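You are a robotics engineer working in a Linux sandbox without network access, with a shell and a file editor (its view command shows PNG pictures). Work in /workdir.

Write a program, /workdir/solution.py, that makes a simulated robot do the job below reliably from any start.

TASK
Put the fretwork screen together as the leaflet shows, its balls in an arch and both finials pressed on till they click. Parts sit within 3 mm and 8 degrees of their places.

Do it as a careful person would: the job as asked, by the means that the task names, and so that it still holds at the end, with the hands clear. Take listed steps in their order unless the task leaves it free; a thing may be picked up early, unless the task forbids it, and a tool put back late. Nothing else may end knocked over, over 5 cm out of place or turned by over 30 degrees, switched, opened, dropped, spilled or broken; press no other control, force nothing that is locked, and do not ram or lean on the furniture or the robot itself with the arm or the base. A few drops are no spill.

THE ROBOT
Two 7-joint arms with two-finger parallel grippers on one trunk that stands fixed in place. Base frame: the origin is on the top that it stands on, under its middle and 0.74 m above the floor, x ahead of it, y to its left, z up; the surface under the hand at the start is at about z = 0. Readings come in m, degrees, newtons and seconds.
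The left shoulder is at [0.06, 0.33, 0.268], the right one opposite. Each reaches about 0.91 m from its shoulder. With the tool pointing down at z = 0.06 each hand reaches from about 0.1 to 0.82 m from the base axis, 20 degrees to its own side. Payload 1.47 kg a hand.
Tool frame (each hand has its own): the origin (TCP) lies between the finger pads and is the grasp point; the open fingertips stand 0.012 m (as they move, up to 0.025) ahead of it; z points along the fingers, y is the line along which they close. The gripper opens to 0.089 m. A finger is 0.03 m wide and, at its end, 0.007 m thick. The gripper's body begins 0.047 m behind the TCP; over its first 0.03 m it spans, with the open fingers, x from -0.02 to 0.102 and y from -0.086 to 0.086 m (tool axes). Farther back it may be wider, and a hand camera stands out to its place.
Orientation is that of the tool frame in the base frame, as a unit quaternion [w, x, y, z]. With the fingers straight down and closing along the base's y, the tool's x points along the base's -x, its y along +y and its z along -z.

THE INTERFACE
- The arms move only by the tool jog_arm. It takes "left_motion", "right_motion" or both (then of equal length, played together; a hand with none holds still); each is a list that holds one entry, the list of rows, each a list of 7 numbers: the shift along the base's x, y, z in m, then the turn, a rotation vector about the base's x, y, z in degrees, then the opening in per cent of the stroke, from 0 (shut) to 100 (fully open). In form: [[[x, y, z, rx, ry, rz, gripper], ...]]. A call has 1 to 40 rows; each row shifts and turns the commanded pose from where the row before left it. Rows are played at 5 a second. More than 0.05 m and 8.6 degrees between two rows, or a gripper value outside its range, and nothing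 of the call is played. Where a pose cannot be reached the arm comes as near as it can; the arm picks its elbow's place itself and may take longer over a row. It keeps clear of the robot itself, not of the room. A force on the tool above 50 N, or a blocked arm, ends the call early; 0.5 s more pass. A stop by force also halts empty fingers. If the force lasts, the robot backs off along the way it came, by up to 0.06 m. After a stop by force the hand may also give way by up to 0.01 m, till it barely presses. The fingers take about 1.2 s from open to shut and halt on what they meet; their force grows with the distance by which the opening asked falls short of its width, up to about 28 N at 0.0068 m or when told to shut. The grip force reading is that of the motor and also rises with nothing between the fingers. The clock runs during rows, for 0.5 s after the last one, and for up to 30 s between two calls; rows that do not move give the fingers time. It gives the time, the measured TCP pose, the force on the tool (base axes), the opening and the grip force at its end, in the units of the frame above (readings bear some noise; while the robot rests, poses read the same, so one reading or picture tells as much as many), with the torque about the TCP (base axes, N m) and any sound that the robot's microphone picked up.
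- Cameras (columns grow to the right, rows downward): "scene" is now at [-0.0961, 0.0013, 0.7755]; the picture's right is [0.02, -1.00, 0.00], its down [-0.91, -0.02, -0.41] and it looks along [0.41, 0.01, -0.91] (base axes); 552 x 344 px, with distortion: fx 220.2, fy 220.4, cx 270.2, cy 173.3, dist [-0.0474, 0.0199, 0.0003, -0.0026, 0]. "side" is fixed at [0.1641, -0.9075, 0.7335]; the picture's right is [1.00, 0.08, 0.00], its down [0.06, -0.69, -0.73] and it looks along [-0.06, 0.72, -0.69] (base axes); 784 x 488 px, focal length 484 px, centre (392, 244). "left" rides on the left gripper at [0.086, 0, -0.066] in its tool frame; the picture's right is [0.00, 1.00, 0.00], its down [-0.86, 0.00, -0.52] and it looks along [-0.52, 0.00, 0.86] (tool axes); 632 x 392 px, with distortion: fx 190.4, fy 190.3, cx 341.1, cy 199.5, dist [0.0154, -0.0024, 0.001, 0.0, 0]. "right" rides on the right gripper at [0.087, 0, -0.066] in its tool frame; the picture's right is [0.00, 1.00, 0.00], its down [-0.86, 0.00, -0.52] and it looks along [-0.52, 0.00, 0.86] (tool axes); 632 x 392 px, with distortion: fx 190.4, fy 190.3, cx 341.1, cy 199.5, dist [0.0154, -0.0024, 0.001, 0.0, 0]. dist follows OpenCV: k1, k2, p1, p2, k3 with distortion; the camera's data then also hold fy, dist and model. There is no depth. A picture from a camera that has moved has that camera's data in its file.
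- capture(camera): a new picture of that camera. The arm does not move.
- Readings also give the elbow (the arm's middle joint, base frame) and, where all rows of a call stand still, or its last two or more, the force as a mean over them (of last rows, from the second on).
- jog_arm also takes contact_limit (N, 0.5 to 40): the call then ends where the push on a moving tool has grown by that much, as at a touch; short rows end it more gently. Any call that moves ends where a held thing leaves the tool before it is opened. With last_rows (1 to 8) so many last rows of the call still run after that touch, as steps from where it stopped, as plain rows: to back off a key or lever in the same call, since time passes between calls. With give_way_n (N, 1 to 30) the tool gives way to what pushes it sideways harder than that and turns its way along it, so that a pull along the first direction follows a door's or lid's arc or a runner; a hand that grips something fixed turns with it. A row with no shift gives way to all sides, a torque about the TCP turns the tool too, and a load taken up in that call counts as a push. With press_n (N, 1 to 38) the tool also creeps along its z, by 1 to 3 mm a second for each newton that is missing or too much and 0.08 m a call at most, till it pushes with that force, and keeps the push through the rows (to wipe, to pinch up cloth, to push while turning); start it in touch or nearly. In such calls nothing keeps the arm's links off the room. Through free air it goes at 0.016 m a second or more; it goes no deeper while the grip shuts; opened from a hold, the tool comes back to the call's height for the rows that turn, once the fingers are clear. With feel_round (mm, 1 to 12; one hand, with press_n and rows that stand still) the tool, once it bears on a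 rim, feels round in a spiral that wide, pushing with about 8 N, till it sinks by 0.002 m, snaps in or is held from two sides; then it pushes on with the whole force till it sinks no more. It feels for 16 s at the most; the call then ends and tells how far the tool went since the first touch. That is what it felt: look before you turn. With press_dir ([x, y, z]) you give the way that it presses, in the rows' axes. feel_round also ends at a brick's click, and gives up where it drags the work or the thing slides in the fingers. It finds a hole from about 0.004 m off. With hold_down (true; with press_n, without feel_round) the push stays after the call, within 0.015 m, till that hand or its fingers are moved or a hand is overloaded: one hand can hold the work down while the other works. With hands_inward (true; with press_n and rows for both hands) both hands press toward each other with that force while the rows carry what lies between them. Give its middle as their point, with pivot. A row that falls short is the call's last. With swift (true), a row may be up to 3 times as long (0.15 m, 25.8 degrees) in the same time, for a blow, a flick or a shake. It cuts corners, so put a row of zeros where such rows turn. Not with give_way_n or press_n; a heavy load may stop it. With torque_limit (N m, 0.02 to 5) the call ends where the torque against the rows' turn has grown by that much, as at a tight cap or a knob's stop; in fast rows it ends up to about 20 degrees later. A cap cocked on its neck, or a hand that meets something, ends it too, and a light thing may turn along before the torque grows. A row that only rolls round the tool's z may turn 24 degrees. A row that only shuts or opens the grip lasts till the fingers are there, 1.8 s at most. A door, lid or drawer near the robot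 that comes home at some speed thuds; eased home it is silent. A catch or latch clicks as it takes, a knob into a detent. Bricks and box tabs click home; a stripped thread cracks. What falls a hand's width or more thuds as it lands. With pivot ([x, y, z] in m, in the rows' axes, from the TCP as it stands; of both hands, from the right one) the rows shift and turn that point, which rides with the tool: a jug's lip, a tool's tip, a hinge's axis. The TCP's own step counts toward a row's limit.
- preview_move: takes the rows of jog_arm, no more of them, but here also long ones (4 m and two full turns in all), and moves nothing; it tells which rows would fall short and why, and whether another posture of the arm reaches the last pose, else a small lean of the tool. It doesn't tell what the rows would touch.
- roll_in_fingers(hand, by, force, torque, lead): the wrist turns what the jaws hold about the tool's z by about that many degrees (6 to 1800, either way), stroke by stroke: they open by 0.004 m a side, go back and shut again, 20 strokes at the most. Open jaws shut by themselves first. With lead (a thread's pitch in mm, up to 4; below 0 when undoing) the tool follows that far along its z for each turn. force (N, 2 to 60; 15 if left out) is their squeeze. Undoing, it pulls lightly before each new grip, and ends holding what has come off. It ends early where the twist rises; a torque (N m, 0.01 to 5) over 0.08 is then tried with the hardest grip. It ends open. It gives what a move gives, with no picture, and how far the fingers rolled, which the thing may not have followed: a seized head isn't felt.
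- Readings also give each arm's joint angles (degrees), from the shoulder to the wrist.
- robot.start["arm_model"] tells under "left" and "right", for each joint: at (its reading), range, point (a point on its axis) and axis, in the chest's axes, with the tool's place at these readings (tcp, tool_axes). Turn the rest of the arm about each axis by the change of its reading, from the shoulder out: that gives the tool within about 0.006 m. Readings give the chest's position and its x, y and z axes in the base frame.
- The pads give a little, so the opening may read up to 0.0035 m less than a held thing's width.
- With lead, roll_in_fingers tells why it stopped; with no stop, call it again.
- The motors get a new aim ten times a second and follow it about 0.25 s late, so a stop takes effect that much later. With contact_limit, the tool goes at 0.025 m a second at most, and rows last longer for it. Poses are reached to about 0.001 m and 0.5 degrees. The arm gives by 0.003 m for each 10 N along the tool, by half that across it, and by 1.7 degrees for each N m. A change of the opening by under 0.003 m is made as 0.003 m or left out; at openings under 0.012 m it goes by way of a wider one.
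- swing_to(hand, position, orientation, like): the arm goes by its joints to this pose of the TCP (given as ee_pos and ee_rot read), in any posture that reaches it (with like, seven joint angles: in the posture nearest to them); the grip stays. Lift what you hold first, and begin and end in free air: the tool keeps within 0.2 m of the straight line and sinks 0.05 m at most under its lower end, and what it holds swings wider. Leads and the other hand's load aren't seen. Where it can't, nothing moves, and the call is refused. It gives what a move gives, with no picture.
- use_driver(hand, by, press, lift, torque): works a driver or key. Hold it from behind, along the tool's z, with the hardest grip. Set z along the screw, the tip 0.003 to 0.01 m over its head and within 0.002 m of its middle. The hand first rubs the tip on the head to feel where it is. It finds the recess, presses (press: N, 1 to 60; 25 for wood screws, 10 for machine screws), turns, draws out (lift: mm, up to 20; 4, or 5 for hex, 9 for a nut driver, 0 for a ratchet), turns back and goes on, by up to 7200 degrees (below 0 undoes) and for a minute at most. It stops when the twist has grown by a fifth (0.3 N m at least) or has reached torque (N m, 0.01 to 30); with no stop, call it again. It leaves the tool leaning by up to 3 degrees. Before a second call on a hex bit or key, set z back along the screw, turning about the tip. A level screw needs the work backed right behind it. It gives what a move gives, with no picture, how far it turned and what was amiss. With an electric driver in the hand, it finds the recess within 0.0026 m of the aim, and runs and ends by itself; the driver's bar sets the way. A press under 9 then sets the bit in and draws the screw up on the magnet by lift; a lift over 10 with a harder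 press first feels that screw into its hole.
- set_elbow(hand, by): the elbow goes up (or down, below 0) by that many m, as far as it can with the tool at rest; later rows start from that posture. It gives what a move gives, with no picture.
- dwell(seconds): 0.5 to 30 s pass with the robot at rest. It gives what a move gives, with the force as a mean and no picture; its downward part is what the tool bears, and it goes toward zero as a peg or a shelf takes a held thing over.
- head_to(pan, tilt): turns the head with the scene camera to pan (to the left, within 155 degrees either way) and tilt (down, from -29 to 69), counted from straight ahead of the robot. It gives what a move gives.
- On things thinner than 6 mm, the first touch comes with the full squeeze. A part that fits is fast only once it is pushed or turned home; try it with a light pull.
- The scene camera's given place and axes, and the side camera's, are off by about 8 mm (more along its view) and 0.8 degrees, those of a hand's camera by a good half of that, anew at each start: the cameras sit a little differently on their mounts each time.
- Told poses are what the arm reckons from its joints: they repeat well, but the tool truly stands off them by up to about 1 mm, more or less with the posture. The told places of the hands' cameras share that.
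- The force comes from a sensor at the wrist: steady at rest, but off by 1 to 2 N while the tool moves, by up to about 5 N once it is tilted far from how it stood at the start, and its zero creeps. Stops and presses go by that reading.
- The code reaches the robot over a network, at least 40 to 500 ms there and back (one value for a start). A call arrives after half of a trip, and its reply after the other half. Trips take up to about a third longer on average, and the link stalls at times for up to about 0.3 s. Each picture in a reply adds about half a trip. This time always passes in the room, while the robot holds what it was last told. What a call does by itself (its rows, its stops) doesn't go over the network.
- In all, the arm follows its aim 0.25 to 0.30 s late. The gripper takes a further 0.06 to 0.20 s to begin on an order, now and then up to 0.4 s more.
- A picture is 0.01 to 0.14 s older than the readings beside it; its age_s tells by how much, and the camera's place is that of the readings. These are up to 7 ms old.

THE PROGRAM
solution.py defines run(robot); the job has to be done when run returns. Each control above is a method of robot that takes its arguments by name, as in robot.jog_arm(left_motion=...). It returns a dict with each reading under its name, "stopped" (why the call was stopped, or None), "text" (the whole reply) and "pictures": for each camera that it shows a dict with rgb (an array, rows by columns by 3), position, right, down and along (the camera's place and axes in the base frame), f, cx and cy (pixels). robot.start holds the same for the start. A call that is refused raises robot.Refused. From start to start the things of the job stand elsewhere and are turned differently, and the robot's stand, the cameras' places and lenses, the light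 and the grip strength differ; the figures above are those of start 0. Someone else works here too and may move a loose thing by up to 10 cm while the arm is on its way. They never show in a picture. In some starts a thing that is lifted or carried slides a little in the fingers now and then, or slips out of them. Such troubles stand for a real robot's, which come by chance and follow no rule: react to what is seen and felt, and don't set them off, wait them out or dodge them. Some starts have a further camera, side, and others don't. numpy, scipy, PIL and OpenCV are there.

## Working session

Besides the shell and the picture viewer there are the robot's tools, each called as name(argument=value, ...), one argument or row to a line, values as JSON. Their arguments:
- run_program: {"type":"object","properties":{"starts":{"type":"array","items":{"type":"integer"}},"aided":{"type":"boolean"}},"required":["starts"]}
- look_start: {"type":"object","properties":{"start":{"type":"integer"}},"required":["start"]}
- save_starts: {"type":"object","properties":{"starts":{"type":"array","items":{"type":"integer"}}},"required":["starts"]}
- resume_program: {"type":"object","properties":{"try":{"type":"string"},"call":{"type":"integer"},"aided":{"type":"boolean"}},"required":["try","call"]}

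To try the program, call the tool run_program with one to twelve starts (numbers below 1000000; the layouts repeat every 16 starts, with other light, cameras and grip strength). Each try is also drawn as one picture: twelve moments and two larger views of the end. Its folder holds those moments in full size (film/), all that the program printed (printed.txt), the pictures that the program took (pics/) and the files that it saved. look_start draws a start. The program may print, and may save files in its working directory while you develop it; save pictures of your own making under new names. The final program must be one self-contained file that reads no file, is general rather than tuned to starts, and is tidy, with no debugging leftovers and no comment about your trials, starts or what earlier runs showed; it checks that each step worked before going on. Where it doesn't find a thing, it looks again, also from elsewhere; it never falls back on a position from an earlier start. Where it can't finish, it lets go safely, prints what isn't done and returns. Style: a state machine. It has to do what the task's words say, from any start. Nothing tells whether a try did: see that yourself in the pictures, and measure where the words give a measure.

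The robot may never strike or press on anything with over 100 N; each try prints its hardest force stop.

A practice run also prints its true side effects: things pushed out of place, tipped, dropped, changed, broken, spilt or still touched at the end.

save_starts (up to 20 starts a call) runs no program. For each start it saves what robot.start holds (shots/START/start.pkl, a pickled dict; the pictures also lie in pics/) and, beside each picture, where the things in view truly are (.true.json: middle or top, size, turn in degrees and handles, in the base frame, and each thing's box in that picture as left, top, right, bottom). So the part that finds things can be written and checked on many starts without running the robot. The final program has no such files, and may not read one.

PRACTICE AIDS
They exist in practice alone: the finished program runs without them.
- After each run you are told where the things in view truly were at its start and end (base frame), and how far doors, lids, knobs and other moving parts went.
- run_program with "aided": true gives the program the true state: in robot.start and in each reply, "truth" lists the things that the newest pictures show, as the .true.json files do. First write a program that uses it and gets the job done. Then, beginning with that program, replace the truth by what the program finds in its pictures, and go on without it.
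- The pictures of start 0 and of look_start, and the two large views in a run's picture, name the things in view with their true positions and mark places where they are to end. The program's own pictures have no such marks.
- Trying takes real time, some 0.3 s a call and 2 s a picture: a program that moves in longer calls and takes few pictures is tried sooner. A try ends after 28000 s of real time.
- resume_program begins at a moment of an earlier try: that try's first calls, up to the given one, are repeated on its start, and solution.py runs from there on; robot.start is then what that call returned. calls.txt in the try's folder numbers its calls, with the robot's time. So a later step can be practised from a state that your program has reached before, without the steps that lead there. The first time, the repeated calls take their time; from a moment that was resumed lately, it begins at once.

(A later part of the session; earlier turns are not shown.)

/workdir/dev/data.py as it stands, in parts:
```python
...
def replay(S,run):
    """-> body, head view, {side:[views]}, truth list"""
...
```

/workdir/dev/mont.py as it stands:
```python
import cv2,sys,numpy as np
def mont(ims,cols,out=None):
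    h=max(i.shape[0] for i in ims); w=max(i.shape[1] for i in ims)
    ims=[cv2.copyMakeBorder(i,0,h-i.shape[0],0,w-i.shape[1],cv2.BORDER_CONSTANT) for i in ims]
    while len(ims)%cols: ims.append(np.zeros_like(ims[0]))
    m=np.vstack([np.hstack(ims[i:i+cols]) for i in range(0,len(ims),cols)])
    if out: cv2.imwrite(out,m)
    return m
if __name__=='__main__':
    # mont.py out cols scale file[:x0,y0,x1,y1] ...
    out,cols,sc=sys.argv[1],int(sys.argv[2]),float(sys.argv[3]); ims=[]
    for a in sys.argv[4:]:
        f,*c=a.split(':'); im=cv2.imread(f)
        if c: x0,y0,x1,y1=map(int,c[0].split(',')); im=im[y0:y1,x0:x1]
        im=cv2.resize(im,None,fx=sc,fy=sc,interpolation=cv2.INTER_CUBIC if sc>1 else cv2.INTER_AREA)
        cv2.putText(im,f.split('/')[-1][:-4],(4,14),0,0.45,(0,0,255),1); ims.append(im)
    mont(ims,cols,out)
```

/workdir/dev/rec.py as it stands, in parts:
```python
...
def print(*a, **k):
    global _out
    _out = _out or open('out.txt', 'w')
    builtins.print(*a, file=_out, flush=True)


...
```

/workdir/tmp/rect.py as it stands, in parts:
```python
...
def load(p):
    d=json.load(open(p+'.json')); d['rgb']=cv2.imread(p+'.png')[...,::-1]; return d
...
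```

```bash
cd /workdir && cat src/20_shapes.py src/30_vision.py
```

```text
# ----------------------------------------------------------------------------- what things look like

SMOOTH, SHARP, HOLE = range(3)


def ring(count):
    return heading(np.arange(count) * 360 / count)


def edge_rows(points, first, second, kind):
    """Edge samples: a point, the normals of the two faces that meet there, the kind of edge."""
    points, first, second = np.broadcast_arrays(points, first, second)
    return np.concatenate([points, first, second, np.full(points.shape[:-1] + (1,), kind)], -1).reshape(-1, 10)


class Turned:
    """A round piece; its profile is a list of (radius, height) in mm, from the foot up."""

    def __init__(self, profile, spacing=0.003):
        self.profile = np.array(profile, float) / 1000
        corners = np.vstack([[0, self.profile[0, 1]], self.profile, [0, self.profile[-1, 1]]])
        normals = unit(np.diff(corners, axis=0)) @ [[0, -1], [1, 0]]
        spokes, before, after = (heading(np.arange(36) * 10.0 + offset) for offset in (0, -5, 5))
        rows = []
        for a, b, (out, up) in zip(corners[1:], corners[2:-1], normals[1:]):
            n = max(1, round(np.linalg.norm(b - a) / spacing))
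            rows += [edge_rows(r * spokes + z * Z, out * before + up * Z, out * after + up * Z, SMOOTH)
                     for r, z in a + np.outer((np.arange(n) + 0.5) / n, b - a) if out > 0.05]
        for (r, z), a, b in zip(self.profile, normals, normals[1:]):
            if a[0] * b[1] - a[1] * b[0] > 0.01:
                spokes = ring(round(9 * r / spacing))
                rows.append(edge_rows(r * spokes + z * Z, a[0] * spokes + a[1] * Z, b[0] * spokes + b[1] * Z,
                                      SHARP if a @ b < 0.6 else SMOOTH))
        self.edges = np.vstack(rows)

    def depth(self, points):
        r, z = self.profile.T
        side = np.interp(points[..., 2], z + 1e-9 * np.arange(len(z)), r) - np.hypot(points[..., 0], points[..., 1])
        return np.minimum(side, np.minimum(points[..., 2] - z[0], z[-1] - points[..., 2]))


class Squared:
    """A box on the shape's axis, in mm; the edges round its foot may be left out."""

    def __init__(self, length, width, low, high, spacing=0.004, foot=True):
        self.half, self.centre = np.array([length, width, high - low]) / 2000, Z * (low + high) / 2000
        rows = []
        for (a, b, along), s, t in itertools.product(((X, Y, Z), (X, Z, Y), (Y, Z, X)), (-1, 1), (-1, 1)):
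            if foot or t * b[2] >= 0:
                n = max(2, round(2 * self.half @ along / spacing))
                places = s * a + t * b + np.outer((2 * np.arange(n) + 1) / n - 1, along)
                rows.append(edge_rows(self.centre + places * self.half, s * a, t * b, SHARP))
        self.edges = np.vstack(rows)

    def depth(self, points):
        return (self.half - np.abs(points - self.centre)).min(-1)


def round_hole(x, height, radius, face=1):
    """The rim, in mm, of a hole in an upper (1) or lower (-1) face."""
    spokes = ring(20)
    return edge_rows(([x, 0, height] + radius * spokes) / 1000, face * Z, -spokes, HOLE)


def square_hole(x, height, width):
    return np.vstack([edge_rows(([x, 0, height] + width * (out / 2 + np.outer(np.linspace(-0.38, 0.38, 6), np.cross(Z, out)))) / 1000,
                                Z, -out, HOLE) for out in ring(4)])


class Shape:
    """A thing's edges and bulk in its own frame, whose origin is the middle of its foot."""

    def __init__(self, colour, pieces, holes=(), boxes=None):
        self.colour, self.pieces = colour, pieces
        edges = np.vstack([piece.edges for piece in pieces])
        buried = self.depth(edges[:, :3] + 0.0007 * unit(edges[:, 3:6] + edges[:, 6:9])) > 1e-4
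        self.edges = np.vstack([edges[~buried], *holes])
        self.low, self.high = edges[:, :3].min(0), edges[:, :3].max(0)
        self.middle = (self.low + self.high) / 2
        self.boxes = boxes or [(pose(self.middle), self.high - self.low, 0)]

    def depth(self, points):
        return np.max([piece.depth(points) for piece in self.pieces], 0)

    def solids(self, T, margin=0.0):
        return [Solid(T @ place, size, radius + margin) for place, size, radius in self.boxes]

    def spheres(self):
        """Spheres that cover the thing, for carrying it clear of others."""
        spheres = []
        for place, size, radius in self.boxes:
            cell = max(min(size), radius)
            counts = np.maximum(np.ceil(np.array(size) / cell - 0.01), 1) + (np.array(size) > 0) * (radius > 0)
            spans = np.array(size) / 2 - (0 if radius else cell / 2)
            spheres += [(*apply(place, centre), radius or 0.75 * cell)
                        for centre in itertools.product(*(np.linspace(-s, s, int(n)) for s, n in zip(spans, counts)))]
        return np.array(spheres)

    def outline(self, eye):
        """Edge points seen from eye, their outward normals across the line of sight, their kinds.

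        Of the kinds, SMOOTH now stands for the silhouette and SHARP for creases within it."""
        points, first, second, kinds = self.edges[:, :3], self.edges[:, 3:6], self.edges[:, 6:9], self.edges[:, 9]
        sight = unit(eye - points)
        a, b = (first * sight).sum(1), (second * sight).sum(1)
        crease = (kinds == SHARP) & (a > 0.15) & (b > 0.15)
        seen = np.flatnonzero(np.where(kinds == HOLE, a > 0.25, crease | (a * b < 0)))
        steps = np.array([0.002, 0.004, 0.007, 0.011, 0.016, 0.024, 0.036, 0.055, 0.08])
        behind = self.depth(points[seen] + steps[:, None, None] * sight[seen]).max(0) > 3e-4
        seen = seen[~behind | (kinds[seen] == HOLE)]
        first, second, kinds = first[seen], second[seen], kinds[seen]
        normals = unit(np.cross(np.cross(first, second), sight[seen]))
        outward = np.where(kinds[:, None] == HOLE, -second, first + second)
        normals *= np.where((normals * outward).sum(1) < 0, -1, 1)[:, None]
        return points[seen], normals, np.where(kinds == HOLE, HOLE, np.where(crease[seen], SHARP, SMOOTH))


def stick(low, high, radius):
    """A round obstacle on a shape's axis, in mm."""
    return pose(Z * (low + high) / 2000), (0, 0, (high - low) / 1000), radius / 1000


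def spindle_shape(shoulder):
    """shoulder: the height of the collar that carries the ball."""
    belly = 24 + 0.3 * (shoulder - 32)
    return Shape('red', [Turned([(4.8, 0), (6, 1.2), (6, 19), (10, 19), (10, 24), (8, 24), (9, belly), (7.6, shoulder - 8),
                                 (10, shoulder - 4.5), (10, shoulder), (6, shoulder), (6, 149), (3, 157)])],
                 boxes=[stick(26, shoulder - 6, 10.5), stick(5, 152, 6)])


TENON = 0.019
BOTTOM_HEIGHT = 0.026
POST_SHOULDER = 0.144
SPINDLE_HOLES = (-100, -50, 0, 50, 100)
POST_HOLES = (-155, 155)
SHOULDERS = {'low spindle': 46, 'middle spindle': 71, 'high spindle': 96}
BALL_RADIUS = 0.0175
LEAFLET_SLOPE = 62
SHAPES = {
    **{name: spindle_shape(shoulder) for name, shoulder in SHOULDERS.items()},
    'post': Shape('red', [Squared(16, 16, 0, 19), Squared(28, 28, 19, 144), Turned([(6, 144), (6, 168), (3, 176)])],
                  boxes=[(pose(0.0815 * Z), (0.028, 0.028, 0.125), 0), stick(8, 12, 9), stick(144, 171, 6)]),
    'ball': Shape('pale', [Turned([(np.sqrt(17.5 ** 2 - z ** 2), 16 + z) for z in 17.5 * np.sin(np.linspace(-1.154, 1.154, 13))])],
                  [round_hole(0, 32, 7), round_hole(0, 0, 7, -1)], [stick(16, 16, 17.5)]),
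    'finial': Shape('pale', [Turned([(11.5, 0), (13, 17), (12.6, 23), (11, 29), (8, 35), (3, 40)])],
                    [round_hole(0, 0, 6.5, -1)], [stick(10, 27, 13.5)]),
    'bottom rail': Shape('red', [Squared(360, 36, 0, 26, 0.008, foot=False)],
                         [round_hole(x, 24.5, 6.5) for x in SPINDLE_HOLES] + [square_hole(x, 26, 17) for x in POST_HOLES]),
    'top rail': Shape('red', [Squared(360, 36, 0, 18, 0.008)], [round_hole(x, 16, 7) for x in SPINDLE_HOLES + POST_HOLES]),
    'block': Shape('pale', [Squared(240, 150, 0, 26, 0.01)]),
    'board': Shape('pale', [Squared(260, 140, 0, 12, 0.01)]),
    'leaflet': Shape('plain', [Squared(420, 297, -1, 0, 0.02, foot=False)], boxes=[(pose(-0.06 * Z), (0.42, 0.3, 0.12), 0)]),
}


# ----------------------------------------------------------------------------- pictures

def ramp(values, low, high):
    return np.clip((values - low) / (high - low), 0, 1)


def camera_pose(picture):
    axes = np.column_stack([picture['right'], picture['down'], picture['along']])
    return pose(picture['position'], Rotation.from_matrix(axes).as_matrix())


def twist_pose(twist):
    return pose(twist[:3], Rotation.from_rotvec(twist[3:]).as_matrix())


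def hues(rgb):
    """Two colour ratios that do not change with brightness: red to green, green to blue."""
    return -np.diff(np.log(cv2.GaussianBlur(rgb.astype(np.float32), (0, 0), 0.8) + 6), axis=-1)


def sample(image, pixels):
    """Image values at pixel positions, zero outside."""
    flat = pixels.reshape(-1, 2).astype(np.float32)
    padded = np.resize(flat, (len(flat) // 512 + 1, 512, 2))
    values = cv2.remap(image, padded, None, cv2.INTER_LINEAR).reshape((-1,) + image.shape[2:])
    return values[:len(flat)].reshape(pixels.shape[:-1] + image.shape[2:])


class View:
    """A picture with its camera, its colours judged against the table's, and what the robot hides in it."""

    def __init__(self, picture, T, wobble):
        self.rgb, self.T, self.wobble = np.asarray(picture['rgb']), T, np.array(wobble)
        self.focal = np.array([picture['f'], picture.get('fy', picture['f'])])
        self.centre = np.array([picture['cx'], picture['cy']])
        self.lens = picture.get('dist', [0] * 5)
        self.robot = np.full(self.rgb.shape[:2], 9.0, np.float32)
        self.colours, self.masks, self.flows = None, {}, {}

    @property
    def eye(self):
        return self.T[:3, 3]

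    def pixels(self, seen):
        """Pixel positions of points given in the camera's frame."""
        x, y = np.moveaxis(seen[..., :2] / np.maximum(seen[..., 2:], 1e-3), -1, 0)
        r2, (k1, k2, p1, p2, k3) = np.minimum(x * x + y * y, 6), self.lens
        gain = 1 + r2 * (k1 + r2 * (k2 + r2 * k3))
        return np.stack([x * gain + 2 * p1 * x * y + p2 * (r2 + 2 * x * x),
                         y * gain + 2 * p2 * x * y + p1 * (r2 + 2 * y * y)], -1) * self.focal + self.centre

    def project(self, points):
        """Pixel positions of points, and whether they are in the picture and not behind the robot."""
        seen = apply(inverse(self.T), points)
        pixels = self.pixels(seen)
        return pixels, self.shows(seen, pixels)

    def shows(self, seen, pixels):
        inside = np.all((pixels > 2) & (pixels < np.array(self.robot.shape[::-1]) - 3), -1) & (seen[..., 2] > 0.02)
        column, row = np.moveaxis(np.rint(pixels * inside[..., None]).astype(int), -1, 0)
        return inside & (self.robot[row, column] > np.linalg.norm(seen, axis=-1) - 0.002)

    def hide(self, spheres):
        """Note what lies behind the spheres."""
        centres = apply(inverse(self.T), spheres[:, :3])
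        ranges = np.linalg.norm(centres, axis=1)
        for i in np.argsort(-ranges):
            if centres[i, 2] > spheres[i, 3] * 1.1 + 0.1 * ranges[i]:
                radius = spheres[i, 3] / np.sqrt(1 - (spheres[i, 3] / ranges[i]) ** 2)
                rim = self.pixels(apply(axis_pose(centres[i], centres[i]), radius * ring(12)))
                cv2.fillConvexPoly(self.robot, np.rint(np.clip(rim, -3000, 3000)).astype(np.int32), float(ranges[i]))
        self.robot = cv2.erode(self.robot, np.ones((3, 3), np.uint8))

    def table_colour(self):
        """The commonest light colour on the table before the robot, and on how many pixels that rests."""
        pixels, shown = self.project(np.stack(np.meshgrid(np.arange(0, 0.5, 0.008), np.arange(-0.5, 0.5, 0.008), [0]), -1))
        rgb = sample(cv2.GaussianBlur(self.rgb.astype(np.float32), (0, 0), 1.5), pixels[shown])
        rgb = rgb[rgb.max(1, initial=0) < 235]
        if len(rgb) < 100:
            return np.zeros(2), 0
        ratios = -np.diff(np.log(rgb[rgb.mean(1) > 0.6 * np.percentile(rgb.mean(1), 80)] + 6))
        white = np.percentile(ratios, 30, axis=0)
        for _ in range(4):
            alike = np.linalg.norm((ratios - white) / [0.04, 0.08], axis=1) < 1
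            white = np.median(ratios[alike], 0) if alike.any() else white
        return white, int(alike.sum())

    def balance(self, white):
        """Sort the picture's colours, given the table's."""
        redder, yellower = np.moveaxis(hues(self.rgb) - white.astype(np.float32), -1, 0)
        wall = ramp(yellower - 2 * redder, 0.14, 0.24) * ramp(yellower, 0.2, 0.3)
        red = ramp(redder, 0.22, 0.34)
        tinted, rest = ramp(redder + 0.3 * yellower, 0.08, 0.15), (1 - red) * (1 - wall)
        self.masks = {'red': red, 'wall': wall, 'pale': tinted * rest, 'plain': (1 - tinted) * rest}
        rgb = self.rgb * np.exp([-white[0], 0, white[1]]) / np.percentile(self.rgb[..., 1], 80)
        self.colours = cv2.GaussianBlur((rgb @ np.array([[0.33, 1.4, 0], [0.34, -1.4, 1.0], [0.33, 0, -1.0]])).astype(np.float32), (0, 0), 0.6)

    def flow(self, blur):
        """The direction of the edges round each pixel as a doubled angle, of length 1 at clear edges."""
        if blur not in self.flows:
            dx, dy = (cv2.Sobel(self.colours, cv2.CV_32F, *order, scale=0.125) for order in ((1, 0), (0, 1)))
            xx, xy, yy = ((a * b).sum(-1) for a, b in ((dx, dx), (dx, dy), (dy, dy)))
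            flow = np.dstack([xx - yy, 2 * xy]) / (cv2.GaussianBlur(xx + yy, (0, 0), 1.0) + 0.025 ** 2)[..., None]
            self.flows[blur] = cv2.GaussianBlur(np.clip(flow, -1.2, 1.2), (0, 0), blur)
        return self.flows[blur]

    def edges(self, shape, T, solids=()):
        """The visible edge points of a shape at a pose in the camera's frame, with their pixels and normals."""
        eye = inverse(T)[:3, 3]
        points, normals, kinds = shape.outline(eye)
        seen, planes = apply(T, points), normals @ T[:3, :3].T
        pixels = self.pixels(seen)
        keep = self.shows(seen, pixels)
        if len(solids):
            keep &= ~hidden(self.eye, apply(self.T, seen), solids)
        return seen[keep], pixels[keep], unit(planes[keep, :2]), kinds[keep]

    def match(self, colour, pixels, normals, kinds, reach):
        """How far along its normal the picture has each edge, in pixels, and how clear it is there."""
        offsets = np.arange(-np.ceil(reach.max()) - 2, np.ceil(reach.max()) + 2.1, 0.5)
        places = pixels[:, None] + offsets[:, None] * normals[:, None]
        colours, own = sample(self.colours, places), sample(self.masks[colour], places)
        change = colours[:, 5:-3] - colours[:, 3:-5]
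        within, beyond, offsets = own[:, :-8], own[:, 8:], offsets[4:-4]
        gate = np.select([kinds[:, None] == HOLE, kinds[:, None] == SHARP],
                         [np.where(change[..., 0] > 0, 1.0, 0.15), 0.1 + 0.6 * within * beyond],
                         (0.15 + 0.85 * within) * (1 - 0.4 * beyond))
        strength = np.linalg.norm(change, axis=-1)
        peaks = (strength[:, 1:-1] >= strength[:, :-2]) & (strength[:, 1:-1] > strength[:, 2:])
        merit = peaks * (np.sqrt(strength) * gate * np.exp(-0.7 * (offsets / reach[:, None]) ** 2)
                         * (np.abs(offsets) <= reach[:, None]))[:, 1:-1]
        rows, best = np.arange(len(pixels)), merit.argmax(1) + 1
        before, peak, after = (strength[rows, best + i] for i in (-1, 0, 1))
        shift = np.clip(0.25 * (before - after) / np.minimum(before - 2 * peak + after, -1e-6), -0.5, 0.5)
        return offsets[best] + shift, (merit.max(1) > 0) * ramp(peak, 0.015, 0.06) * np.minimum(1.6 * gate[rows, best], 1)


def hidden(eye, points, solids):
    """Which points one of the solids hides from the eye."""
    blocked = np.zeros(len(points), bool)
    if len(points):
        low, high = np.minimum(points.min(0), eye), np.maximum(points.max(0), eye)
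        ends = points + 0.003 * unit(eye - points)
        for solid in solids:
            if np.all(low < solid.high) and np.all(high > solid.low):
                start, half = (eye - solid.T[:3, 3]) @ solid.T[:3, :3], solid.half + 0.9 * solid.radius
                way = (ends - eye) @ solid.T[:3, :3] + 1e-12
                a, b = (-half - start) / way, (half - start) / way
                blocked |= np.maximum(np.minimum(a, b).max(1), 0) < np.minimum(np.maximum(a, b).min(1), 1)
    return blocked


class Fit:
    """The pose at which a shape's edges best meet those in some views.

    spread: how far the pose may be off, three shifts in mm and three turns in degrees about the pivot.
    mount: the same for a camera mount that all the views share.  Each view may also wobble on its own."""

    def __init__(self, shape, T, views, spread, reach=0.004, solids=(), pivot=None, mount=(1e-3,) * 6):
        self.shape, self.views, self.solids, self.first = shape, views, solids, T
        self.pivot = apply(T, shape.middle) if pivot is None else pivot
        scale = np.repeat([1e-3, np.pi / 180], 3)
        spreads = np.concatenate([spread * scale, mount * scale] + [np.repeat(v.wobble, 3) * scale for v in views])
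        self.state = np.zeros(len(spreads))
        for share in (1, 1, 0.6, 0.4, 0.25, 0.1, 0.1):
            self.solve(reach * share, spreads)
        self.mount = twist_pose(self.state[6:12])
        self.judge()

    @property
    def T(self):
        return shifted(twist_pose(self.state[:6]) @ shifted(self.first, -self.pivot), self.pivot)

    def camera(self, i):
        return self.views[i].T @ twist_pose(self.state[6:12] + self.state[12 + 6 * i:18 + 6 * i])

    def edges(self, i):
        return self.views[i].edges(self.shape, inverse(self.camera(i)) @ self.T, self.solids)

    def solve(self, reach, spreads):
        matches = []
        for i, view in enumerate(self.views):
            seen, pixels, normals, kinds = self.edges(i)
            if len(seen) > 3:
                gain = view.focal[0] / seen[:, 2]
                span = np.clip(reach * gain, 2, 16)
                offsets, trust = view.match(self.shape.colour, pixels, normals, kinds, span)
                pull = gain[:, None] * np.column_stack([normals, -(normals * seen[:, :2]).sum(1) / seen[:, 2]])
                camera, J = self.camera(i), np.zeros((len(seen), len(spreads)))
                J[:, :3] = pull @ camera[:3, :3].T
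                J[:, 3:6] = np.cross(apply(camera, seen) - self.pivot - self.state[:3], J[:, :3])
                J[:, 6:12] = J[:, 12 + 6 * i:18 + 6 * i] = -np.hstack([pull, np.cross(seen, pull)])
                matches.append((J * spreads, offsets, trust, span))
        if matches:
            J, offsets, trust, span = (np.concatenate(column) for column in zip(*matches))
            step = np.zeros(len(spreads))
            for width in (1.0, 0.5, 0.3, 0.25):
                weights = trust / (1 + ((offsets - J @ step) / (width * span)) ** 2) ** 2
                step = np.linalg.solve(J.T * weights @ J + np.eye(len(step)), J.T * weights @ offsets - self.state / spreads)
            self.state += step * spreads

    def judge(self):
        """seen: how many edge points show; quality: their share that the pictures bear out."""
        self.seen, borne = 0, 0.0
        for i, view in enumerate(self.views):
            _, pixels, normals, kinds = self.edges(i)
            pixels, normals, kinds = (a[kinds != SHARP] for a in (pixels, normals, kinds))
            if len(pixels) > 3:
                offsets, trust = view.match(self.shape.colour, pixels, normals, kinds, np.full(len(pixels), 2.0))
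                aligned = ramp((sample(view.flow(0.6), pixels + offsets[:, None] * normals) * doubled(normals)).sum(1), 0.1, 0.5)
                self.seen += len(pixels)
                borne += (trust * aligned * ramp(np.abs(offsets), 1.5, 0.7)).sum()
        self.quality = borne / max(self.seen, 20)


def doubled(normals):
    x, y = np.moveaxis(normals, -1, 0)
    return np.stack([x * x - y * y, 2 * x * y], -1)
```

```bash
cd /workdir && cat src/40_find.py src/50_hand.py src/60_bench.py
```

```text
# ----------------------------------------------------------------------------- finding things

def lattice(*ranges):
    """Points on a grid; each range is (first, last, step) or one number."""
    return np.stack(np.meshgrid(*(np.arange(*r) if np.ndim(r) else [r] for r in ranges), indexing='ij'), -1)


def colour_votes(views, colour, points, solids=()):
    """How many views show the colour at each point, and how many show the point at all."""
    votes, counts = np.zeros((2,) + points.shape[:-1])
    for view in views:
        pixels, shown = view.project(points)
        if len(solids):
            shown &= ~hidden(view.eye, points.reshape(-1, 3), solids).reshape(shown.shape)
        votes += shown * sample(view.masks[colour], pixels)
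        counts += shown
    return votes, counts


def colour_map(views, colour, points, solids=()):
    """1 where the views agree on the colour, -1 where they agree on another, 0 where none sees."""
    votes, counts = colour_votes(views, colour, points, solids)
    return ((2 * votes - counts) / np.maximum(counts, 1)).astype(np.float32)


def table_edges(views):
    """The far, left and right edge, each as a pose whose x points off the table, and whether it is a wall."""
    best = (-np.inf, None)
    for tilt in range(-5, 6):
        total, edges = 0, []
        for yaw, width in ((0, 0.45), (90, 0.25), (-90, 0.25)):
            frame = flat_pose(0.25, 0, 0, yaw + tilt)
            points = apply(frame, lattice((0.1, 1.0, 0.004), (-width, width, 0.015), 0)[:, :, 0])
            (wall, counts), (floor, _) = (colour_votes(views, colour, points) for colour in ('wall', 'pale'))
            table = np.cumsum(((counts - 3 * wall - 2 * floor) / np.maximum(counts, 1)).mean(1) - 0.01)
            i = int(table.argmax())
            total += 2 * table[i] - table[max(i - 8, 0)] - table[min(i + 8, len(table) - 1)]
            edges.append(frame @ pose(X * (0.102 + 0.004 * i)))
        best = max(best, (total, edges), key=lambda item: item[0])
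    beyond = lattice((0.03, 0.15, 0.01), (-0.4, 0.4, 0.015), 0)
    return [(edge, colour_votes(views, 'pale', apply(edge, beyond))[0].sum()
             <= 0.25 * colour_votes(views, 'wall', apply(edge, beyond))[0].sum()) for edge in best[1]]


def plank_poses(views, shape, count, solids=(), near=None):
    """Likely poses of a flat box that lies on the table, the best first."""
    step, height = 0.005, shape.high[2]
    points = lattice((-0.1, 0.7, step), (-0.9, 0.9, step), height)[:, :, 0]
    seen = colour_map(views, shape.colour, points, solids)
    reach = np.linalg.norm(shape.high[:2]) + 0.02
    patch = lattice((-reach, reach, step), (-reach, reach, step), 0)[:, :, 0]
    yaws, scores = np.arange(0, 180, 3), []
    for yaw in yaws:
        beyond = (np.abs(patch @ turn(Z * yaw)) - shape.high)[..., :2].max(-1)
        inside, round_it = beyond < 0, (beyond > 0.003) & (beyond < 0.016)
        scores.append(cv2.filter2D(seen, -1, (inside / inside.sum() - 0.6 * round_it / round_it.sum()).astype(np.float32),
                                   borderType=cv2.BORDER_CONSTANT))
    best, turns, poses = np.max(scores, 0), np.argmax(scores, 0), []
    if near is not None:
        best[np.linalg.norm(points[..., :2] - near[:2, 3], axis=-1) > 0.032] = -2
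    for _ in range(count):
        cell = np.unravel_index(best.argmax(), best.shape)
        T = flat_pose(*points[cell][:2], 0, yaws[turns[cell]])
        poses.append((float(best[cell]), T))
        best[np.all(np.abs(apply(inverse(T), points))[..., :2] < shape.high[:2] + 0.015, -1)] = -2
    return poses


def leaflet_pose(view):
    """The leaflet leans back on the far half of the table: a plain page against the wall."""
    page, best = SHAPES['leaflet'], (-np.inf, None)
    up = lattice((-1, 1.01, 0.2), 1, 0).reshape(-1, 3)
    sides = lattice((-1, 1.1, 2), (-0.9, 0.95, 0.2), 0).reshape(-1, 3)
    rim, out = np.vstack([up, sides, -up]) * page.high, np.vstack([up * Y, sides * X, -up * Y])
    places = lattice((0.3, 0.62, 0.008), (-0.6, 0.6, 0.008), page.high[1] * np.sin(np.radians(LEAFLET_SLOPE))).reshape(-1, 1, 3)
    for yaw in range(-15, 16, 3):
        R = turn(Z * (yaw - 90)) @ turn(X * LEAFLET_SLOPE)
        (inner, shown), (outer, _) = (view.project(places + (rim + s * 0.008 * out) @ R.T) for s in (-1, 1))
        contrast = sample(view.masks['plain'], inner) - sample(view.masks['plain'], outer)
        edge = (sample(view.flow(1.2), (inner + outer) / 2) * doubled(unit(outer - inner))).sum(-1)
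        scores = (shown * (contrast + edge)).mean(1)
        best = max(best, (scores.max(), pose(places[scores.argmax(), 0], R)), key=lambda item: item[0])
    return best


# ----------------------------------------------------------------------------- the robot

REST = np.array([-12, -47, 0, 55, 0, 50, 0])
LINE_OF_SIGHT = 11      # degrees from the fingers' direction to the middle of the picture's free part


class Body:
    """The robot with its latest readings, its two hands and its head."""

    def __init__(self, robot, bench):
        self.robot, self.readings = robot, dict(robot.start)
        self.hands = [Hand(self, side, bench) for side in ('left', 'right')]
        self.whites = {}

    def call(self, control, **arguments):
        reply = getattr(self.robot, control)(**arguments)
        self.readings.update(reply)
        return reply

    def view(self, camera, picture=None):
        picture = picture or self.robot.capture(camera=camera)['pictures'][camera]
        view = View(picture, camera_pose(picture), (8, 0.8) if camera == 'scene' else (5, 0.5))
        view.hide(np.vstack([hand.spheres() for hand in self.hands]))
        known = self.whites.setdefault(camera, [])
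        known.append(view.table_colour())
        view.balance(np.median([white for white, _ in sorted(known, key=lambda item: -item[1])[:len(known) // 2 + 1]], 0))
        return view


class Hand:
    """One arm with its gripper and camera."""

    def __init__(self, body, side, bench):
        self.body, self.side, self.bench = body, side, bench
        self.arm = Arm(side, body.readings)
        self.opening = STROKE
        self.load = None                # spheres of what it carries, in the tool frame
        self.told_mount = inverse(self.T) @ camera_pose(body.readings['pictures'][side])
        self.correction = np.eye(4)     # from the camera's told place to its true one
        self.wobble = (5, 0.5)

    def reading(self, name):
        return np.array(self.body.readings[f'{self.side}_{name}'], float)

    @property
    def T(self):
        return pose(self.reading('ee_pos'), Rotation.from_quat(np.roll(self.reading('ee_rot'), -1)).as_matrix())

    @property
    def posture(self):
        return self.reading('joint angles')

    @property
    def gap(self):
        return float(self.reading('finger_gap'))

    @property
    def mount(self):
        return self.told_mount @ self.correction

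    @property
    def other(self):
        return next(hand for hand in self.body.hands if hand is not self)

    def spheres(self):
        centres, radii = self.arm.spheres(self.posture, gripper_spheres(self.gap))
        return np.column_stack([centres[0], radii])

    def space(self, gap=None, load=None, without=(), other=None):
        """Where the arm may go with the fingers at a gap and with a load."""
        tool = gripper_spheres(self.gap if gap is None else gap)
        return Space(self.arm, tool if load is None else np.vstack([tool, load]), self.bench.solids(without),
                     self.other.spheres() if other is None else other)

    def rest_spheres(self):
        centres, radii = self.arm.spheres(REST * self.arm.signs, gripper_spheres(STROKE))
        return np.column_stack([centres[0], radii])

    # --- moving

    def play(self, rows, **options):
        """Play rows of shifts and turns; returns why they were stopped, if they were."""
        rows = [[*map(float, row), float(np.clip(100 * self.opening / STROKE, 0, 100))] for row in rows]
        for first in range(0, len(rows), 40):
            reply = self.body.call('jog_arm', **{f'{self.side}_motion': [rows[first:first + 40]]}, **options)
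            if reply['stopped']:
                print('   stopped:', reply['stopped'], self.T[:3, 3].round(4), self.reading('wrist_force'))  # DEV
                return reply['stopped']
        return None

    def jog(self, *poses, pace=0.03, settle=0, **options):
        """Move along straight lines through the poses, by pace a row at the most."""
        line = line_through([self.T, *poses], pace, min(8.0, 280 * pace))
        rows = [np.r_[b[:3, 3] - a[:3, 3], turn_between(a, b)] for a, b in zip(line, line[1:])]
        return self.play(rows + [np.zeros(6)] * settle, **options)

    def move(self, *poses, **options):
        """A jog through free air."""
        stop = self.jog(*poses, **options)
        if stop or distance(self.T, poses[-1]) > 0.008:
            raise Setback(f'the {self.side} hand did not get through: {stop or "it fell short"}')

    def trim(self, T):
        """Take out what a move has missed of a pose."""
        for _ in range(2):
            if distance(self.T, T) > 0.0004 or np.linalg.norm(turn_between(self.T, T)) > 0.25:
                self.jog(T, pace=0.01, settle=1)

    def grip(self, opening):
        if abs(opening - self.opening) > 0.001:
            self.opening = opening
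            self.play([np.zeros(6)] * 2)

    def swing(self, posture, space):
        """Go to a posture by the joints; the way is planned anew if the arm strays from it."""
        for _ in range(3):
            route = space.route(self.posture, posture)
            if route is None:
                break
            for step in route:
                T = self.arm.tool(step)
                try:
                    reply = self.body.call('swing_to', hand=self.side, position=T[:3, 3].tolist(), like=step.tolist(),
                                           orientation=np.roll(Rotation.from_matrix(T[:3, :3]).as_quat(), 1).tolist())
                except self.body.robot.Refused as refusal:
                    raise Setback(f'the {self.side} arm would not swing: {refusal}')
                if reply['stopped']:
                    raise Setback(f'the {self.side} arm was stopped: {reply["stopped"]}')
                if step is route[-1]:
                    return
                if np.abs(self.posture - step).max() > 12:
                    break
        raise Setback(f'no clear way for the {self.side} arm')

    def rest(self):
        if np.abs(self.posture - REST * self.arm.signs).max() > 15:
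            self.swing(REST * self.arm.signs, self.space(load=self.load))

    def jog_way(self, line, space, approach):
        """The cheapest clear jog to the start of a line that can then go on along it: (cost, poses) or None."""
        here, there = self.T, line[0]
        if np.linalg.norm(turn_between(here, there)) > 170:
            return None
        ends = space.tool_gaps([here, there])
        for lift, bulge in ((None, 0), (0, 0), (0.04, 0), (0.09, 0), (0.15, 0), (0.04, 0.08), (0.15, 0.08), (0.23, 0.04)):
            via = []
            if lift is not None:
                height = max(here[2, 3], there[2, 3]) + lift
                via = [shifted(T, Z * (height - T[2, 3])) for T in (here, there)]
                via.insert(1, shifted(between(*via, 0.5), X * bulge))
            poses = line_through([here, *via, there], 0.012, 6)
            away = [np.linalg.norm(poses[:, :3, 3] - T[:3, 3], axis=1) for T in (here, there)]
            need = np.minimum(np.minimum(*(gap - 0.001 + 0.15 * d for gap, d in zip(ends, away))), space.TRAVEL_MARGIN)
            if np.all(space.tool_gaps(poses) >= need):
                travel = self.arm.follow(self.posture, np.concatenate([poses[::2], [there]]))[0]
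                if not np.all(self.arm.slack(travel) > 3) or np.abs(np.diff(travel, axis=0)).max() > 25:
                    return None
                gaps = space.gaps(travel, False)
                if gaps.min() > min(0.004, gaps[0] - 0.001):
                    onward = self.arm.follow(travel[-1], line_through(line))[0]
                    if not np.all(self.arm.slack(onward) > 3) or approach.gaps(onward, False).min() <= 0:
                        return None
                    effort = space.effort(travel[1:], travel[:-1]).sum()
                    return 0.6 * effort + approach.strain(onward, approach.gaps(onward, False)).max(), via + [there]
        return None

    def go(self, choices, space, approach=None, patience=6):
        """Go to the start of the best of some lines of poses, given as (cost, line); returns its index.

        space is for the way there, approach for the line itself."""
        approach, ways, moved = approach or space, [], False
        for tried, i in enumerate(np.argsort([cost for cost, _ in choices], kind='stable')):
            cost, line = choices[i]
            if ways and (tried >= patience or cost + 40 > min(way[0] for way in ways)):
                break
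            jog = self.jog_way(line, space, approach)
            if jog:
                ways.append((cost + jog[0], i, jog[1], None))
            if not jog or jog[0] > 150:
                ways += [(cost + effort + (80 if self.load is None else 200), i, None, posture)
                         for effort, posture in approach.postures_for(line, self.posture)[:2]]
        for _, i, poses, posture in sorted(ways, key=lambda way: way[0])[:4]:
            if poses is not None and not moved:
                self.move(*poses, pace=0.045 if self.load is None else 0.03, settle=1)
            elif posture is not None and space.gaps(posture)[0] > 0 and space.route(self.posture, posture) is not None:
                self.swing(posture, space)
            else:
                continue
            if approach.line_gap(self.posture, choices[i][1], False) > -0.003:
                return i
            moved = True
        raise Setback(f'the {self.side} hand cannot get there')

    # --- looking

    def look(self):
        view = self.body.view(self.side)
        view.told = view.T
        view.tool = view.told @ inverse(self.told_mount)
        view.T, view.wobble = view.told @ self.correction, np.array(self.wobble)
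        return view

    def viewpoint(self, target, reach, yaw, tilt):
        """The tool pose whose camera sees the target from a distance, tilted from straight down towards yaw."""
        R = tool_axes(yaw, tilt - LINE_OF_SIGHT)
        sight = np.sin(np.radians(tilt)) * heading(yaw) - np.cos(np.radians(tilt)) * Z
        return pose(target - reach * sight - R @ self.mount[:3, 3], R)

    def look_at(self, target, reach, yaw, tilt, leeway=1.0, without=()):
        """Take a picture of a point from as near the wished viewpoint as the arm gets with a free line of sight."""
        space = self.space(load=self.load)
        options = [(abs(a) / leeway + 3 * abs(b) + 400 * (r - 1), self.viewpoint(target, reach * r, yaw + a, tilt + b))
                   for a in range(-180, 180, 20) for b in (0, -15, 15) for r in (1, 1.2, 1.45)]
        poses = np.array([T for _, T in options])
        eyes = (poses @ self.mount)[:, :3, 3]
        screens = self.bench.screens(without) + [rod(self.arm.shoulder * [1, s, 0], self.arm.shoulder * [1, s, 1], 0.05) for s in (-1, 1)]
        usable = (space.tool_gaps(poses) > 0.015) & ~hidden(target, eyes, [s for s in screens if s.distances(target) > 0.004])
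        self.go([(3 * cost, [T]) for (cost, T), good in zip(options, usable) if good], space, patience=3)
        self.play([np.zeros(6)])
        return self.look()


# ----------------------------------------------------------------------------- what is on the table

TALLEST_PART = 0.19
LEAFLET_HEIGHT = 0.265


class Bench:
    """What is known of the table and of the things on it."""

    def __init__(self):
        self.edges = []         # of the table: (pose, is a wall, margin)
        self.fixed = {}         # name: pose
        self.parts = []
        self.surveyed = False

    def room(self):
        solids = [slab((-0.3, -1.2, -0.2), (1.0, 1.2, 0))] + MAST
        solids += [Solid(edge @ pose(X * (0.25 - margin)), (0.5, 4, 4)) for edge, wall, margin in self.edges if wall]
        if 'leaflet' in self.fixed:
            return solids + SHAPES['leaflet'].solids(self.fixed['leaflet'], 0.006 if self.surveyed else 0.03)
        return solids + [slab((0.4, -1, 0), (0.7, 1, LEAFLET_HEIGHT + 0.01))]

    def screens(self, without=()):
        """What can stand in the way of a look."""
        return self.room()[1:] + [solid for part in self.parts if part.T is not None and part not in without
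                                  for solid in part.shape.solids(part.T)]

    def solids(self, without=()):
        if not self.surveyed:
            return self.room() + [slab((0.05, -1, 0), (0.7, 1, TALLEST_PART))]
        return self.room()
```

```bash
cd /workdir && cat dev/build.py dev/rec.py dev/e4.py dev/viz.py dev/data.py
```

```text
import glob,re,sys
def source(dev=True,extra=(),upto=None):
    out=[]
    for f in sorted(glob.glob('/workdir/src/*.py')):
        if upto and f.split('/')[-1][:2]>upto: continue
        out.append(open(f).read())
    s=''.join(out)
    if not dev:
        s=re.sub(r'(?ms)^[ ]*# DEV<.*?# DEV>\n','',s); s=re.sub(r'(?m)^.*# DEV\n','',s)
    return s+''.join('\n'+open(e).read() for e in extra)
def load(extra=(),upto=None):
    import types
    src=source(True,extra,upto); open('/workdir/tmp/_sol.py','w').write(src)
    m=types.ModuleType('sol'); exec(compile(src,'/workdir/tmp/_sol.py','exec'),m.__dict__); return m
if __name__=='__main__':
    a=sys.argv[1:]
    final='final' in a
    open('/workdir/solution.py','w').write(source(not final,[x for x in a if x.endswith('.py')]))


# DEV<
import pickle, time, traceback, builtins
_out = None


def print(*a, **k):
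    global _out
    _out = _out or open('out.txt', 'w')
    builtins.print(*a, file=_out, flush=True)


class Recorder:
    def __init__(self, robot):
        self.robot, self.start, self.Refused, self.log = robot, robot.start, robot.Refused, []
        self.log.append(('start', {}, self.pack(robot.start)))

    def pack(self, reply):
        reply = dict(reply)
        if reply.get('pictures'):
            reply['pictures'] = {c: {**p, 'rgb': cv2.imencode('.png', np.asarray(p['rgb']))[1]} for c, p in reply['pictures'].items()}
        return reply

    def __getattr__(self, name):
        def call(**kw):
            try:
                reply = getattr(self.robot, name)(**kw)
            except self.Refused as e:
                self.log.append((name, kw, str(e)))
                raise
            self.log.append((name, kw, self.pack(reply)))
            return reply
        return call

    def note(self, *a):
        self.log.append(('note', a, None))

    def save(self):
        pickle.dump(self.log, open('log.pkl', 'wb'))
# DEV>
def run(robot):
    robot = Recorder(robot)
    try:
        survey(robot)
    except Exception:
        builtins.print(traceback.format_exc())
    robot.save()


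def survey(robot):
    t0 = time.time()
    bench = Bench(); body = Body(robot, bench)
    views = [body.view(c, robot.start['pictures'][c]) for c in ('scene', 'left', 'right')]
    views = [v for v, c in zip(views, ('scene', 'left', 'right')) if body.whites[c][0][1] > 300]
    def walls(views, margin):
        sph = np.vstack([h.spheres() for h in body.hands])
        bench.edges = [(e, w, min(margin, -(apply(inverse(e), sph[:, :3])[:, 0] + sph[:, 3]).max() - 0.01)) for e, w in table_edges(views)]
        print('edges', [(e[:2, 3].round(3).tolist(), bool(w), round(m, 3)) for e, w, m in bench.edges])
    walls(views, 0.025)
    for h in body.hands:
        h.move(shifted(h.T, Z * 0.06))
    for h in sorted(body.hands, key=lambda h: h.T[1, 3] * h.arm.mirror, reverse=True):
        h.rest()
    body.call('head_to', pan=0, tilt=66)
    head = body.view('scene'); robot.note('head')
    walls([head], 0.025)
    bench.fixed['leaflet'] = leaflet_pose(head)[1]
    rails = [T for _, T in plank_poses([head], SHAPES['top rail'], 2)]
    def jig(T): return colour_map([head], 'pale', apply(T, lattice((-.1, .1, .01), (-.03, .031, .06), .01))).mean()
    print([jig(T) for T in rails])
    rail = max(rails, key=jig); c = rail[:3, 3] + Z * 0.026
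    left, right = bench.edges[1][0][1, 3], bench.edges[2][0][1, 3]
    for h in body.hands[::-1]:
        s = -h.arm.mirror
        spots = [(c + X * 0.03, 0.30, -90 * s, 10), (c, 0.31, 180, 25), (c, 0.31, 90 * s, 25), (c + X * 0.04, 0.30, 0, -10)]
        far = left if s > 0 else right
        ys = np.linspace(c[1] + s * 0.2, far - s * 0.14, 3)
        spots += [(np.array([0.25, y, 0.02]), 0.34, yaw, 8) for y, yaw in zip(ys, (s * 130, s * 180, -s * 150))]
        if s < 0:
            spots += [(np.array([0.22, c[1] - 0.42, 0.02]), 0.34, -s * 70, 15)]
        else:
            up = np.array([t['centre'] for t in robot.capture(camera='scene')['truth'] if 'spindle' in t['name'] or 'post' in t['name']]).mean(0)
            spots += [(up * [1, 1, 0] + Z * 0.085, 0.29, yaw, 35) for yaw in (-145, 175, 130, 60)]
        for spot in spots:
            try:
                h.look_at(*spot); robot.note('look', h.side, spot)
                print(h.side, 'look', spot[0].round(2), spot[1:], h.posture.round().astype(int).tolist(), 'clock', body.readings['clock'], 'real %.0f' % (time.time() - t0), 'cpu %.0f' % time.process_time())
            except Setback as e:
                builtins.print('setback', e)
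        h.rest()
import sys,json,cv2,numpy as np,pickle
sys.path.insert(0,'/workdir/dev')
import build
from mont import mont
np.set_printoptions(suppress=True,precision=4,linewidth=200)
def loadpic(p):
    d=json.load(open(p+'.json')); d['rgb']=np.ascontiguousarray(cv2.imread(p+'.png')[...,::-1]); return d
def overlay(view,items,size=480,margin=25,crop=True):
    """items: list of (pixels,kinds)"""
    px=np.vstack([p for p,k in items]) if items else np.zeros((0,2))
    H,W=view.rgb.shape[:2]
    if crop and len(px): x0,y0=np.maximum(px.min(0)-margin,0).astype(int); x1,y1=np.minimum(px.max(0)+margin,[W,H]).astype(int)
    else: x0,y0,x1,y1=0,0,W,H
    s=size/max(x1-x0,y1-y0)
    im=cv2.resize(np.ascontiguousarray(view.rgb[y0:y1,x0:x1,::-1]),None,fx=s,fy=s,interpolation=cv2.INTER_CUBIC)
    im=(255*(im/max(np.percentile(im,99),1)).clip(0,1)**0.8).astype(np.uint8)
    for p,k in items:
        for (u,v),kk in zip(p,k):
            cv2.circle(im,(int(((u-x0+.5)*s-.5)*16),int(((v-y0+.5)*s-.5)*16)),16,[(0,255,0),(255,128,0),(0,255,255)][int(kk)],-1,cv2.LINE_AA,4)
    return im
def showfit(f,size=480,margin=25):
    out=[]
    for i,v in enumerate(f.views):
        _,px,n,k=f.edges(i)
        if len(px)>3: out.append(overlay(v,[(px,k)],size,margin))
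    return out
def unpack(r):
    if isinstance(r,dict) and r.get('pictures'):
        r=dict(r); r['pictures']={c:{**p,'rgb':cv2.imdecode(p['rgb'],1)} for c,p in r['pictures'].items()}
    return r
def loadlog(run):
    import glob
    d=glob.glob('/workdir/runs/%03d_*'%int(run))[0] if str(run).isdigit() else run
    return pickle.load(open(d+'/log.pkl','rb'))
class Fake:
    class Refused(Exception): pass
    def __init__(s,log): s.start=unpack(log[0][2])
from viz import *
import glob
def replay(S,run):
    """-> body, head view, {side:[views]}, truth list"""
    log=loadlog(run); bench=S.Bench(); b=S.Body(Fake(log),bench); views={'left':[],'right':[],'scene':[]}; truth={}
    for c in ('scene','left','right'): b.view(c,b.robot.start['pictures'][c])
    for n,kw,r in log:
        if n=='note' or isinstance(r,str): continue
        for t in r.get('truth',[]) or []:
            truth[(t['name'],tuple(np.round(t['centre'],2)))]=t
        if n=='start': continue
        if n=='capture':
            c=kw['camera']; pic=unpack(r)['pictures'][c]
            if c=='scene': views[c].append(b.view(c,pic))
            else:
                h=b.hands[c=='right']; b.robot.capture=lambda camera:{'pictures':{camera:pic}}; views[c].append(h.look())
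        else: b.readings.update(r)
    return b,views,list(truth.values())
def runs(pat): return sorted(glob.glob('/workdir/runs/'+pat),key=lambda s:int(s.split('start')[-1])%16)
def coarse_rail(S,head):
    rails=[T for _,T in S.plank_poses([head],S.SHAPES['top rail'],2)]
    return max(rails,key=lambda T:S.colour_map([head],'pale',S.apply(T,S.lattice((-.1,.1,.01),(-.03,.031,.06),.01))).mean())
def calibrate(S,h,views,rail,n=4):
    shape=S.SHAPES['bottom rail']; vs=views[:n]
    for v in views: v.T=v.told; v.wobble=np.array((3,.3))
    T=S.plank_poses(vs,shape,1,near=rail)[0][1]
    f=S.Fit(shape,T,vs,(8,8,.3,.1,.1,3),reach=.012,mount=(5,5,5,.6,.6,.6))
    for v in vs: v.T=v.told@f.mount; v.wobble=np.array((.5,.1))
    g=S.Fit(shape,f.T,vs,(8,8,.3,.1,.1,3),reach=.004,mount=(5,5,5,.6,.6,.6))
    h.correction=f.mount@g.mount
    for v in views: v.T=v.told@h.correction; v.wobble=np.array((.6,.1))
    return g
```

View /workdir/start0/pics/000_side.png

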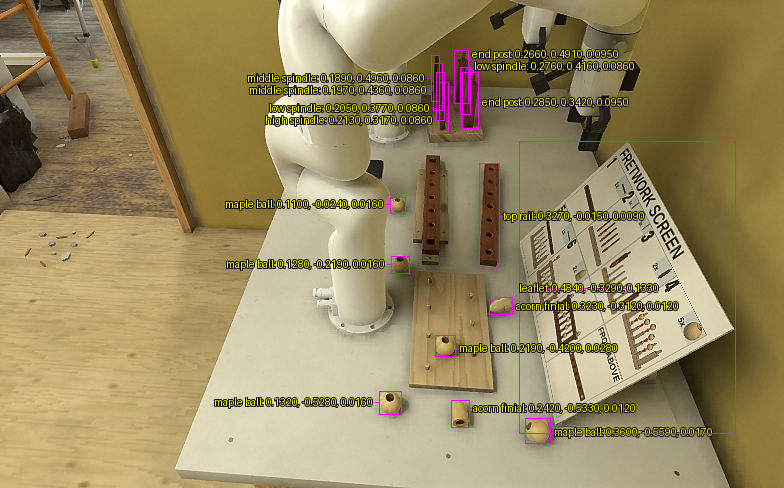

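```bash
cd /workdir && cat dev/mont.py && ls runs/009_start0 runs/009_start0/pics | head -50 && cat > tmp/a.py <<'E'
import sys; sys.path.insert(0,'dev')
from data import *
S=build.load()
b,views,truth=replay(S,'/workdir/runs/009_start0')
for t in truth: print({k:(np.round(v,4).tolist() if not isinstance(v,str) else v) for k,v in t.items() if k not in('box','handles')})
ims=[np.ascontiguousarray(v.rgb[...,::-1]) for v in views['right']]
mont(ims,'tmp/m.png',cols=3) if False else None
import inspect; print(inspect.signature(mont))
E
python3 tmp/a.py
```

```text
import cv2,sys,numpy as np
def mont(ims,cols,out=None):
    h=max(i.shape[0] for i in ims); w=max(i.shape[1] for i in ims)
    ims=[cv2.copyMakeBorder(i,0,h-i.shape[0],0,w-i.shape[1],cv2.BORDER_CONSTANT) for i in ims]
    while len(ims)%cols: ims.append(np.zeros_like(ims[0]))
    m=np.vstack([np.hstack(ims[i:i+cols]) for i in range(0,len(ims),cols)])
    if out: cv2.imwrite(out,m)
    return m
if __name__=='__main__':
    # mont.py out cols scale file[:x0,y0,x1,y1] ...
    out,cols,sc=sys.argv[1],int(sys.argv[2]),float(sys.argv[3]); ims=[]
    for a in sys.argv[4:]:
        f,*c=a.split(':'); im=cv2.imread(f)
        if c: x0,y0,x1,y1=map(int,c[0].split(',')); im=im[y0:y1,x0:x1]
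        im=cv2.resize(im,None,fx=sc,fy=sc,interpolation=cv2.INTER_CUBIC if sc>1 else cv2.INTER_AREA)
        cv2.putText(im,f.split('/')[-1][:-4],(4,14),0,0.45,(0,0,255),1); ims.append(im)
    mont(ims,cols,out)
runs/009_start0:
calls.txt
film
film.png
log.pkl
out.txt
pics
printed.txt
solution.py

runs/009_start0/pics:
000_left.json
000_left.png
000_right.json
000_right.png
000_scene.json
000_scene.png
000_side.json
000_side.png
010_scene.json
010_scene.png
015_right.json
015_right.png
019_right.json
019_right.png
022_right.json
022_right.png
026_right.json
026_right.png
030_right.json
030_right.png
033_right.json
033_right.png
037_right.json
037_right.png
041_right.json
041_right.png
045_scene.json
045_scene.png
050_left.json
050_left.png
054_left.json
054_left.png
057_left.json
057_left.png
061_left.json
061_left.png
065_left.json
065_left.png
068_left.json
{'name': 'low spindle', 'centre': [0.205, 0.377, 0.086], 'size': [0.02, 0.02, 0.157], 'yaw': -82.0, 'tilt': 0, 'foot_top_z': [0.007, 0.164]}
{'name': 'maple ball', 'centre': [0.11, -0.024, 0.016], 'size': [0.035, 0.035, 0.032], 'yaw': -161.0, 'tilt': 0, 'foot_top_z': [0.0, 0.032]}
{'name': 'middle spindle', 'centre': [0.189, 0.496, 0.086], 'size': [0.02, 0.02, 0.157], 'yaw': -82.0, 'tilt': 0, 'foot_top_z': [0.007, 0.164]}
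{'name': 'maple ball', 'centre': [0.128, -0.219, 0.016], 'size': [0.035, 0.035, 0.032], 'yaw': -135.0, 'tilt': 0, 'foot_top_z': [0.0, 0.032]}
{'name': 'high spindle', 'centre': [0.213, 0.317, 0.086], 'size': [0.02, 0.02, 0.157], 'yaw': -82.0, 'tilt': 0, 'foot_top_z': [0.007, 0.164]}
{'name': 'maple ball', 'centre': [0.219, -0.42, 0.028], 'size': [0.035, 0.035, 0.032], 'yaw': -123.0, 'tilt': 0, 'foot_top_z': [0.012, 0.044]}
{'name': 'middle spindle', 'centre': [0.197, 0.436, 0.086], 'size': [0.02, 0.02, 0.157], 'yaw': -82.0, 'tilt': 0, 'foot_top_z': [0.007, 0.164]}
{'name': 'maple ball', 'centre': [0.36, -0.559, 0.017], 'size': [0.035, 0.035, 0.032], 'yaw': -100.0, 'tilt': 65, 'foot_top_z': [-0.008, 0.043]}
{'name': 'low spindle', 'centre': [0.276, 0.416, 0.086], 'size': [0.02, 0.02, 0.157], 'yaw': -82.0, 'tilt': 0, 'foot_top_z': [0.007, 0.164]}
{'name': 'maple ball', 'centre': [0.132, -0.528, 0.016], 'size': [0.035, 0.035, 0.032], 'yaw': 92.0, 'tilt': 0, 'foot_top_z': [0.0, 0.032]}
{'name': 'end post', 'centre': [0.266, 0.491, 0.095], 'size': [0.028, 0.028, 0.176], 'yaw': -82.0, 'tilt': 0, 'foot_top_z': [0.007, 0.183]}
{'name': 'end post', 'centre': [0.285, 0.342, 0.095], 'size': [0.028, 0.028, 0.176], 'yaw': -82.0, 'tilt': 0, 'foot_top_z': [0.007, 0.183]}
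{'name': 'top rail', 'centre': [0.327, -0.015, 0.009], 'size': [0.36, 0.036, 0.018], 'yaw': 85.0, 'tilt': 0, 'foot_top_z': [0.0, 0.018]}
{'name': 'acorn finial', 'centre': [0.242, -0.533, 0.012], 'size': [0.026, 0.026, 0.04], 'yaw': 28.0, 'tilt': 96, 'foot_top_z': [-0.005, 0.03]}
{'name': 'acorn finial', 'centre': [0.323, -0.312, 0.012], 'size': [0.026, 0.026, 0.04], 'yaw': 139.0, 'tilt': 96, 'foot_top_z': [-0.005, 0.03]}
{'name': 'leaflet', 'centre': [0.484, -0.329, 0.133], 'size': [0.42, 0.193, 0.265], 'yaw': -89.0, 'tilt': 0, 'foot_top_z': [0.0, 0.265]}
{'name': 'drying block', 'centre': [0.238, 0.411, 0.013], 'size': [0.24, 0.15, 0.026], 'yaw': -82.0, 'tilt': 0, 'foot_top_z': [0.0, 0.026]}
{'name': 'bottom rail', 'centre': [0.19, 0.0, 0.013], 'size': [0.36, 0.036, 0.026], 'yaw': -90.0, 'tilt': 0, 'foot_top_z': [0.0, 0.026]}
{'name': 'peg board', 'centre': [0.23, -0.36, 0.011], 'size': [0.26, 0.14, 0.022], 'yaw': -90.0, 'tilt': 0, 'foot_top_z': [0.0, 0.022]}
(ims, cols, out=None)
```

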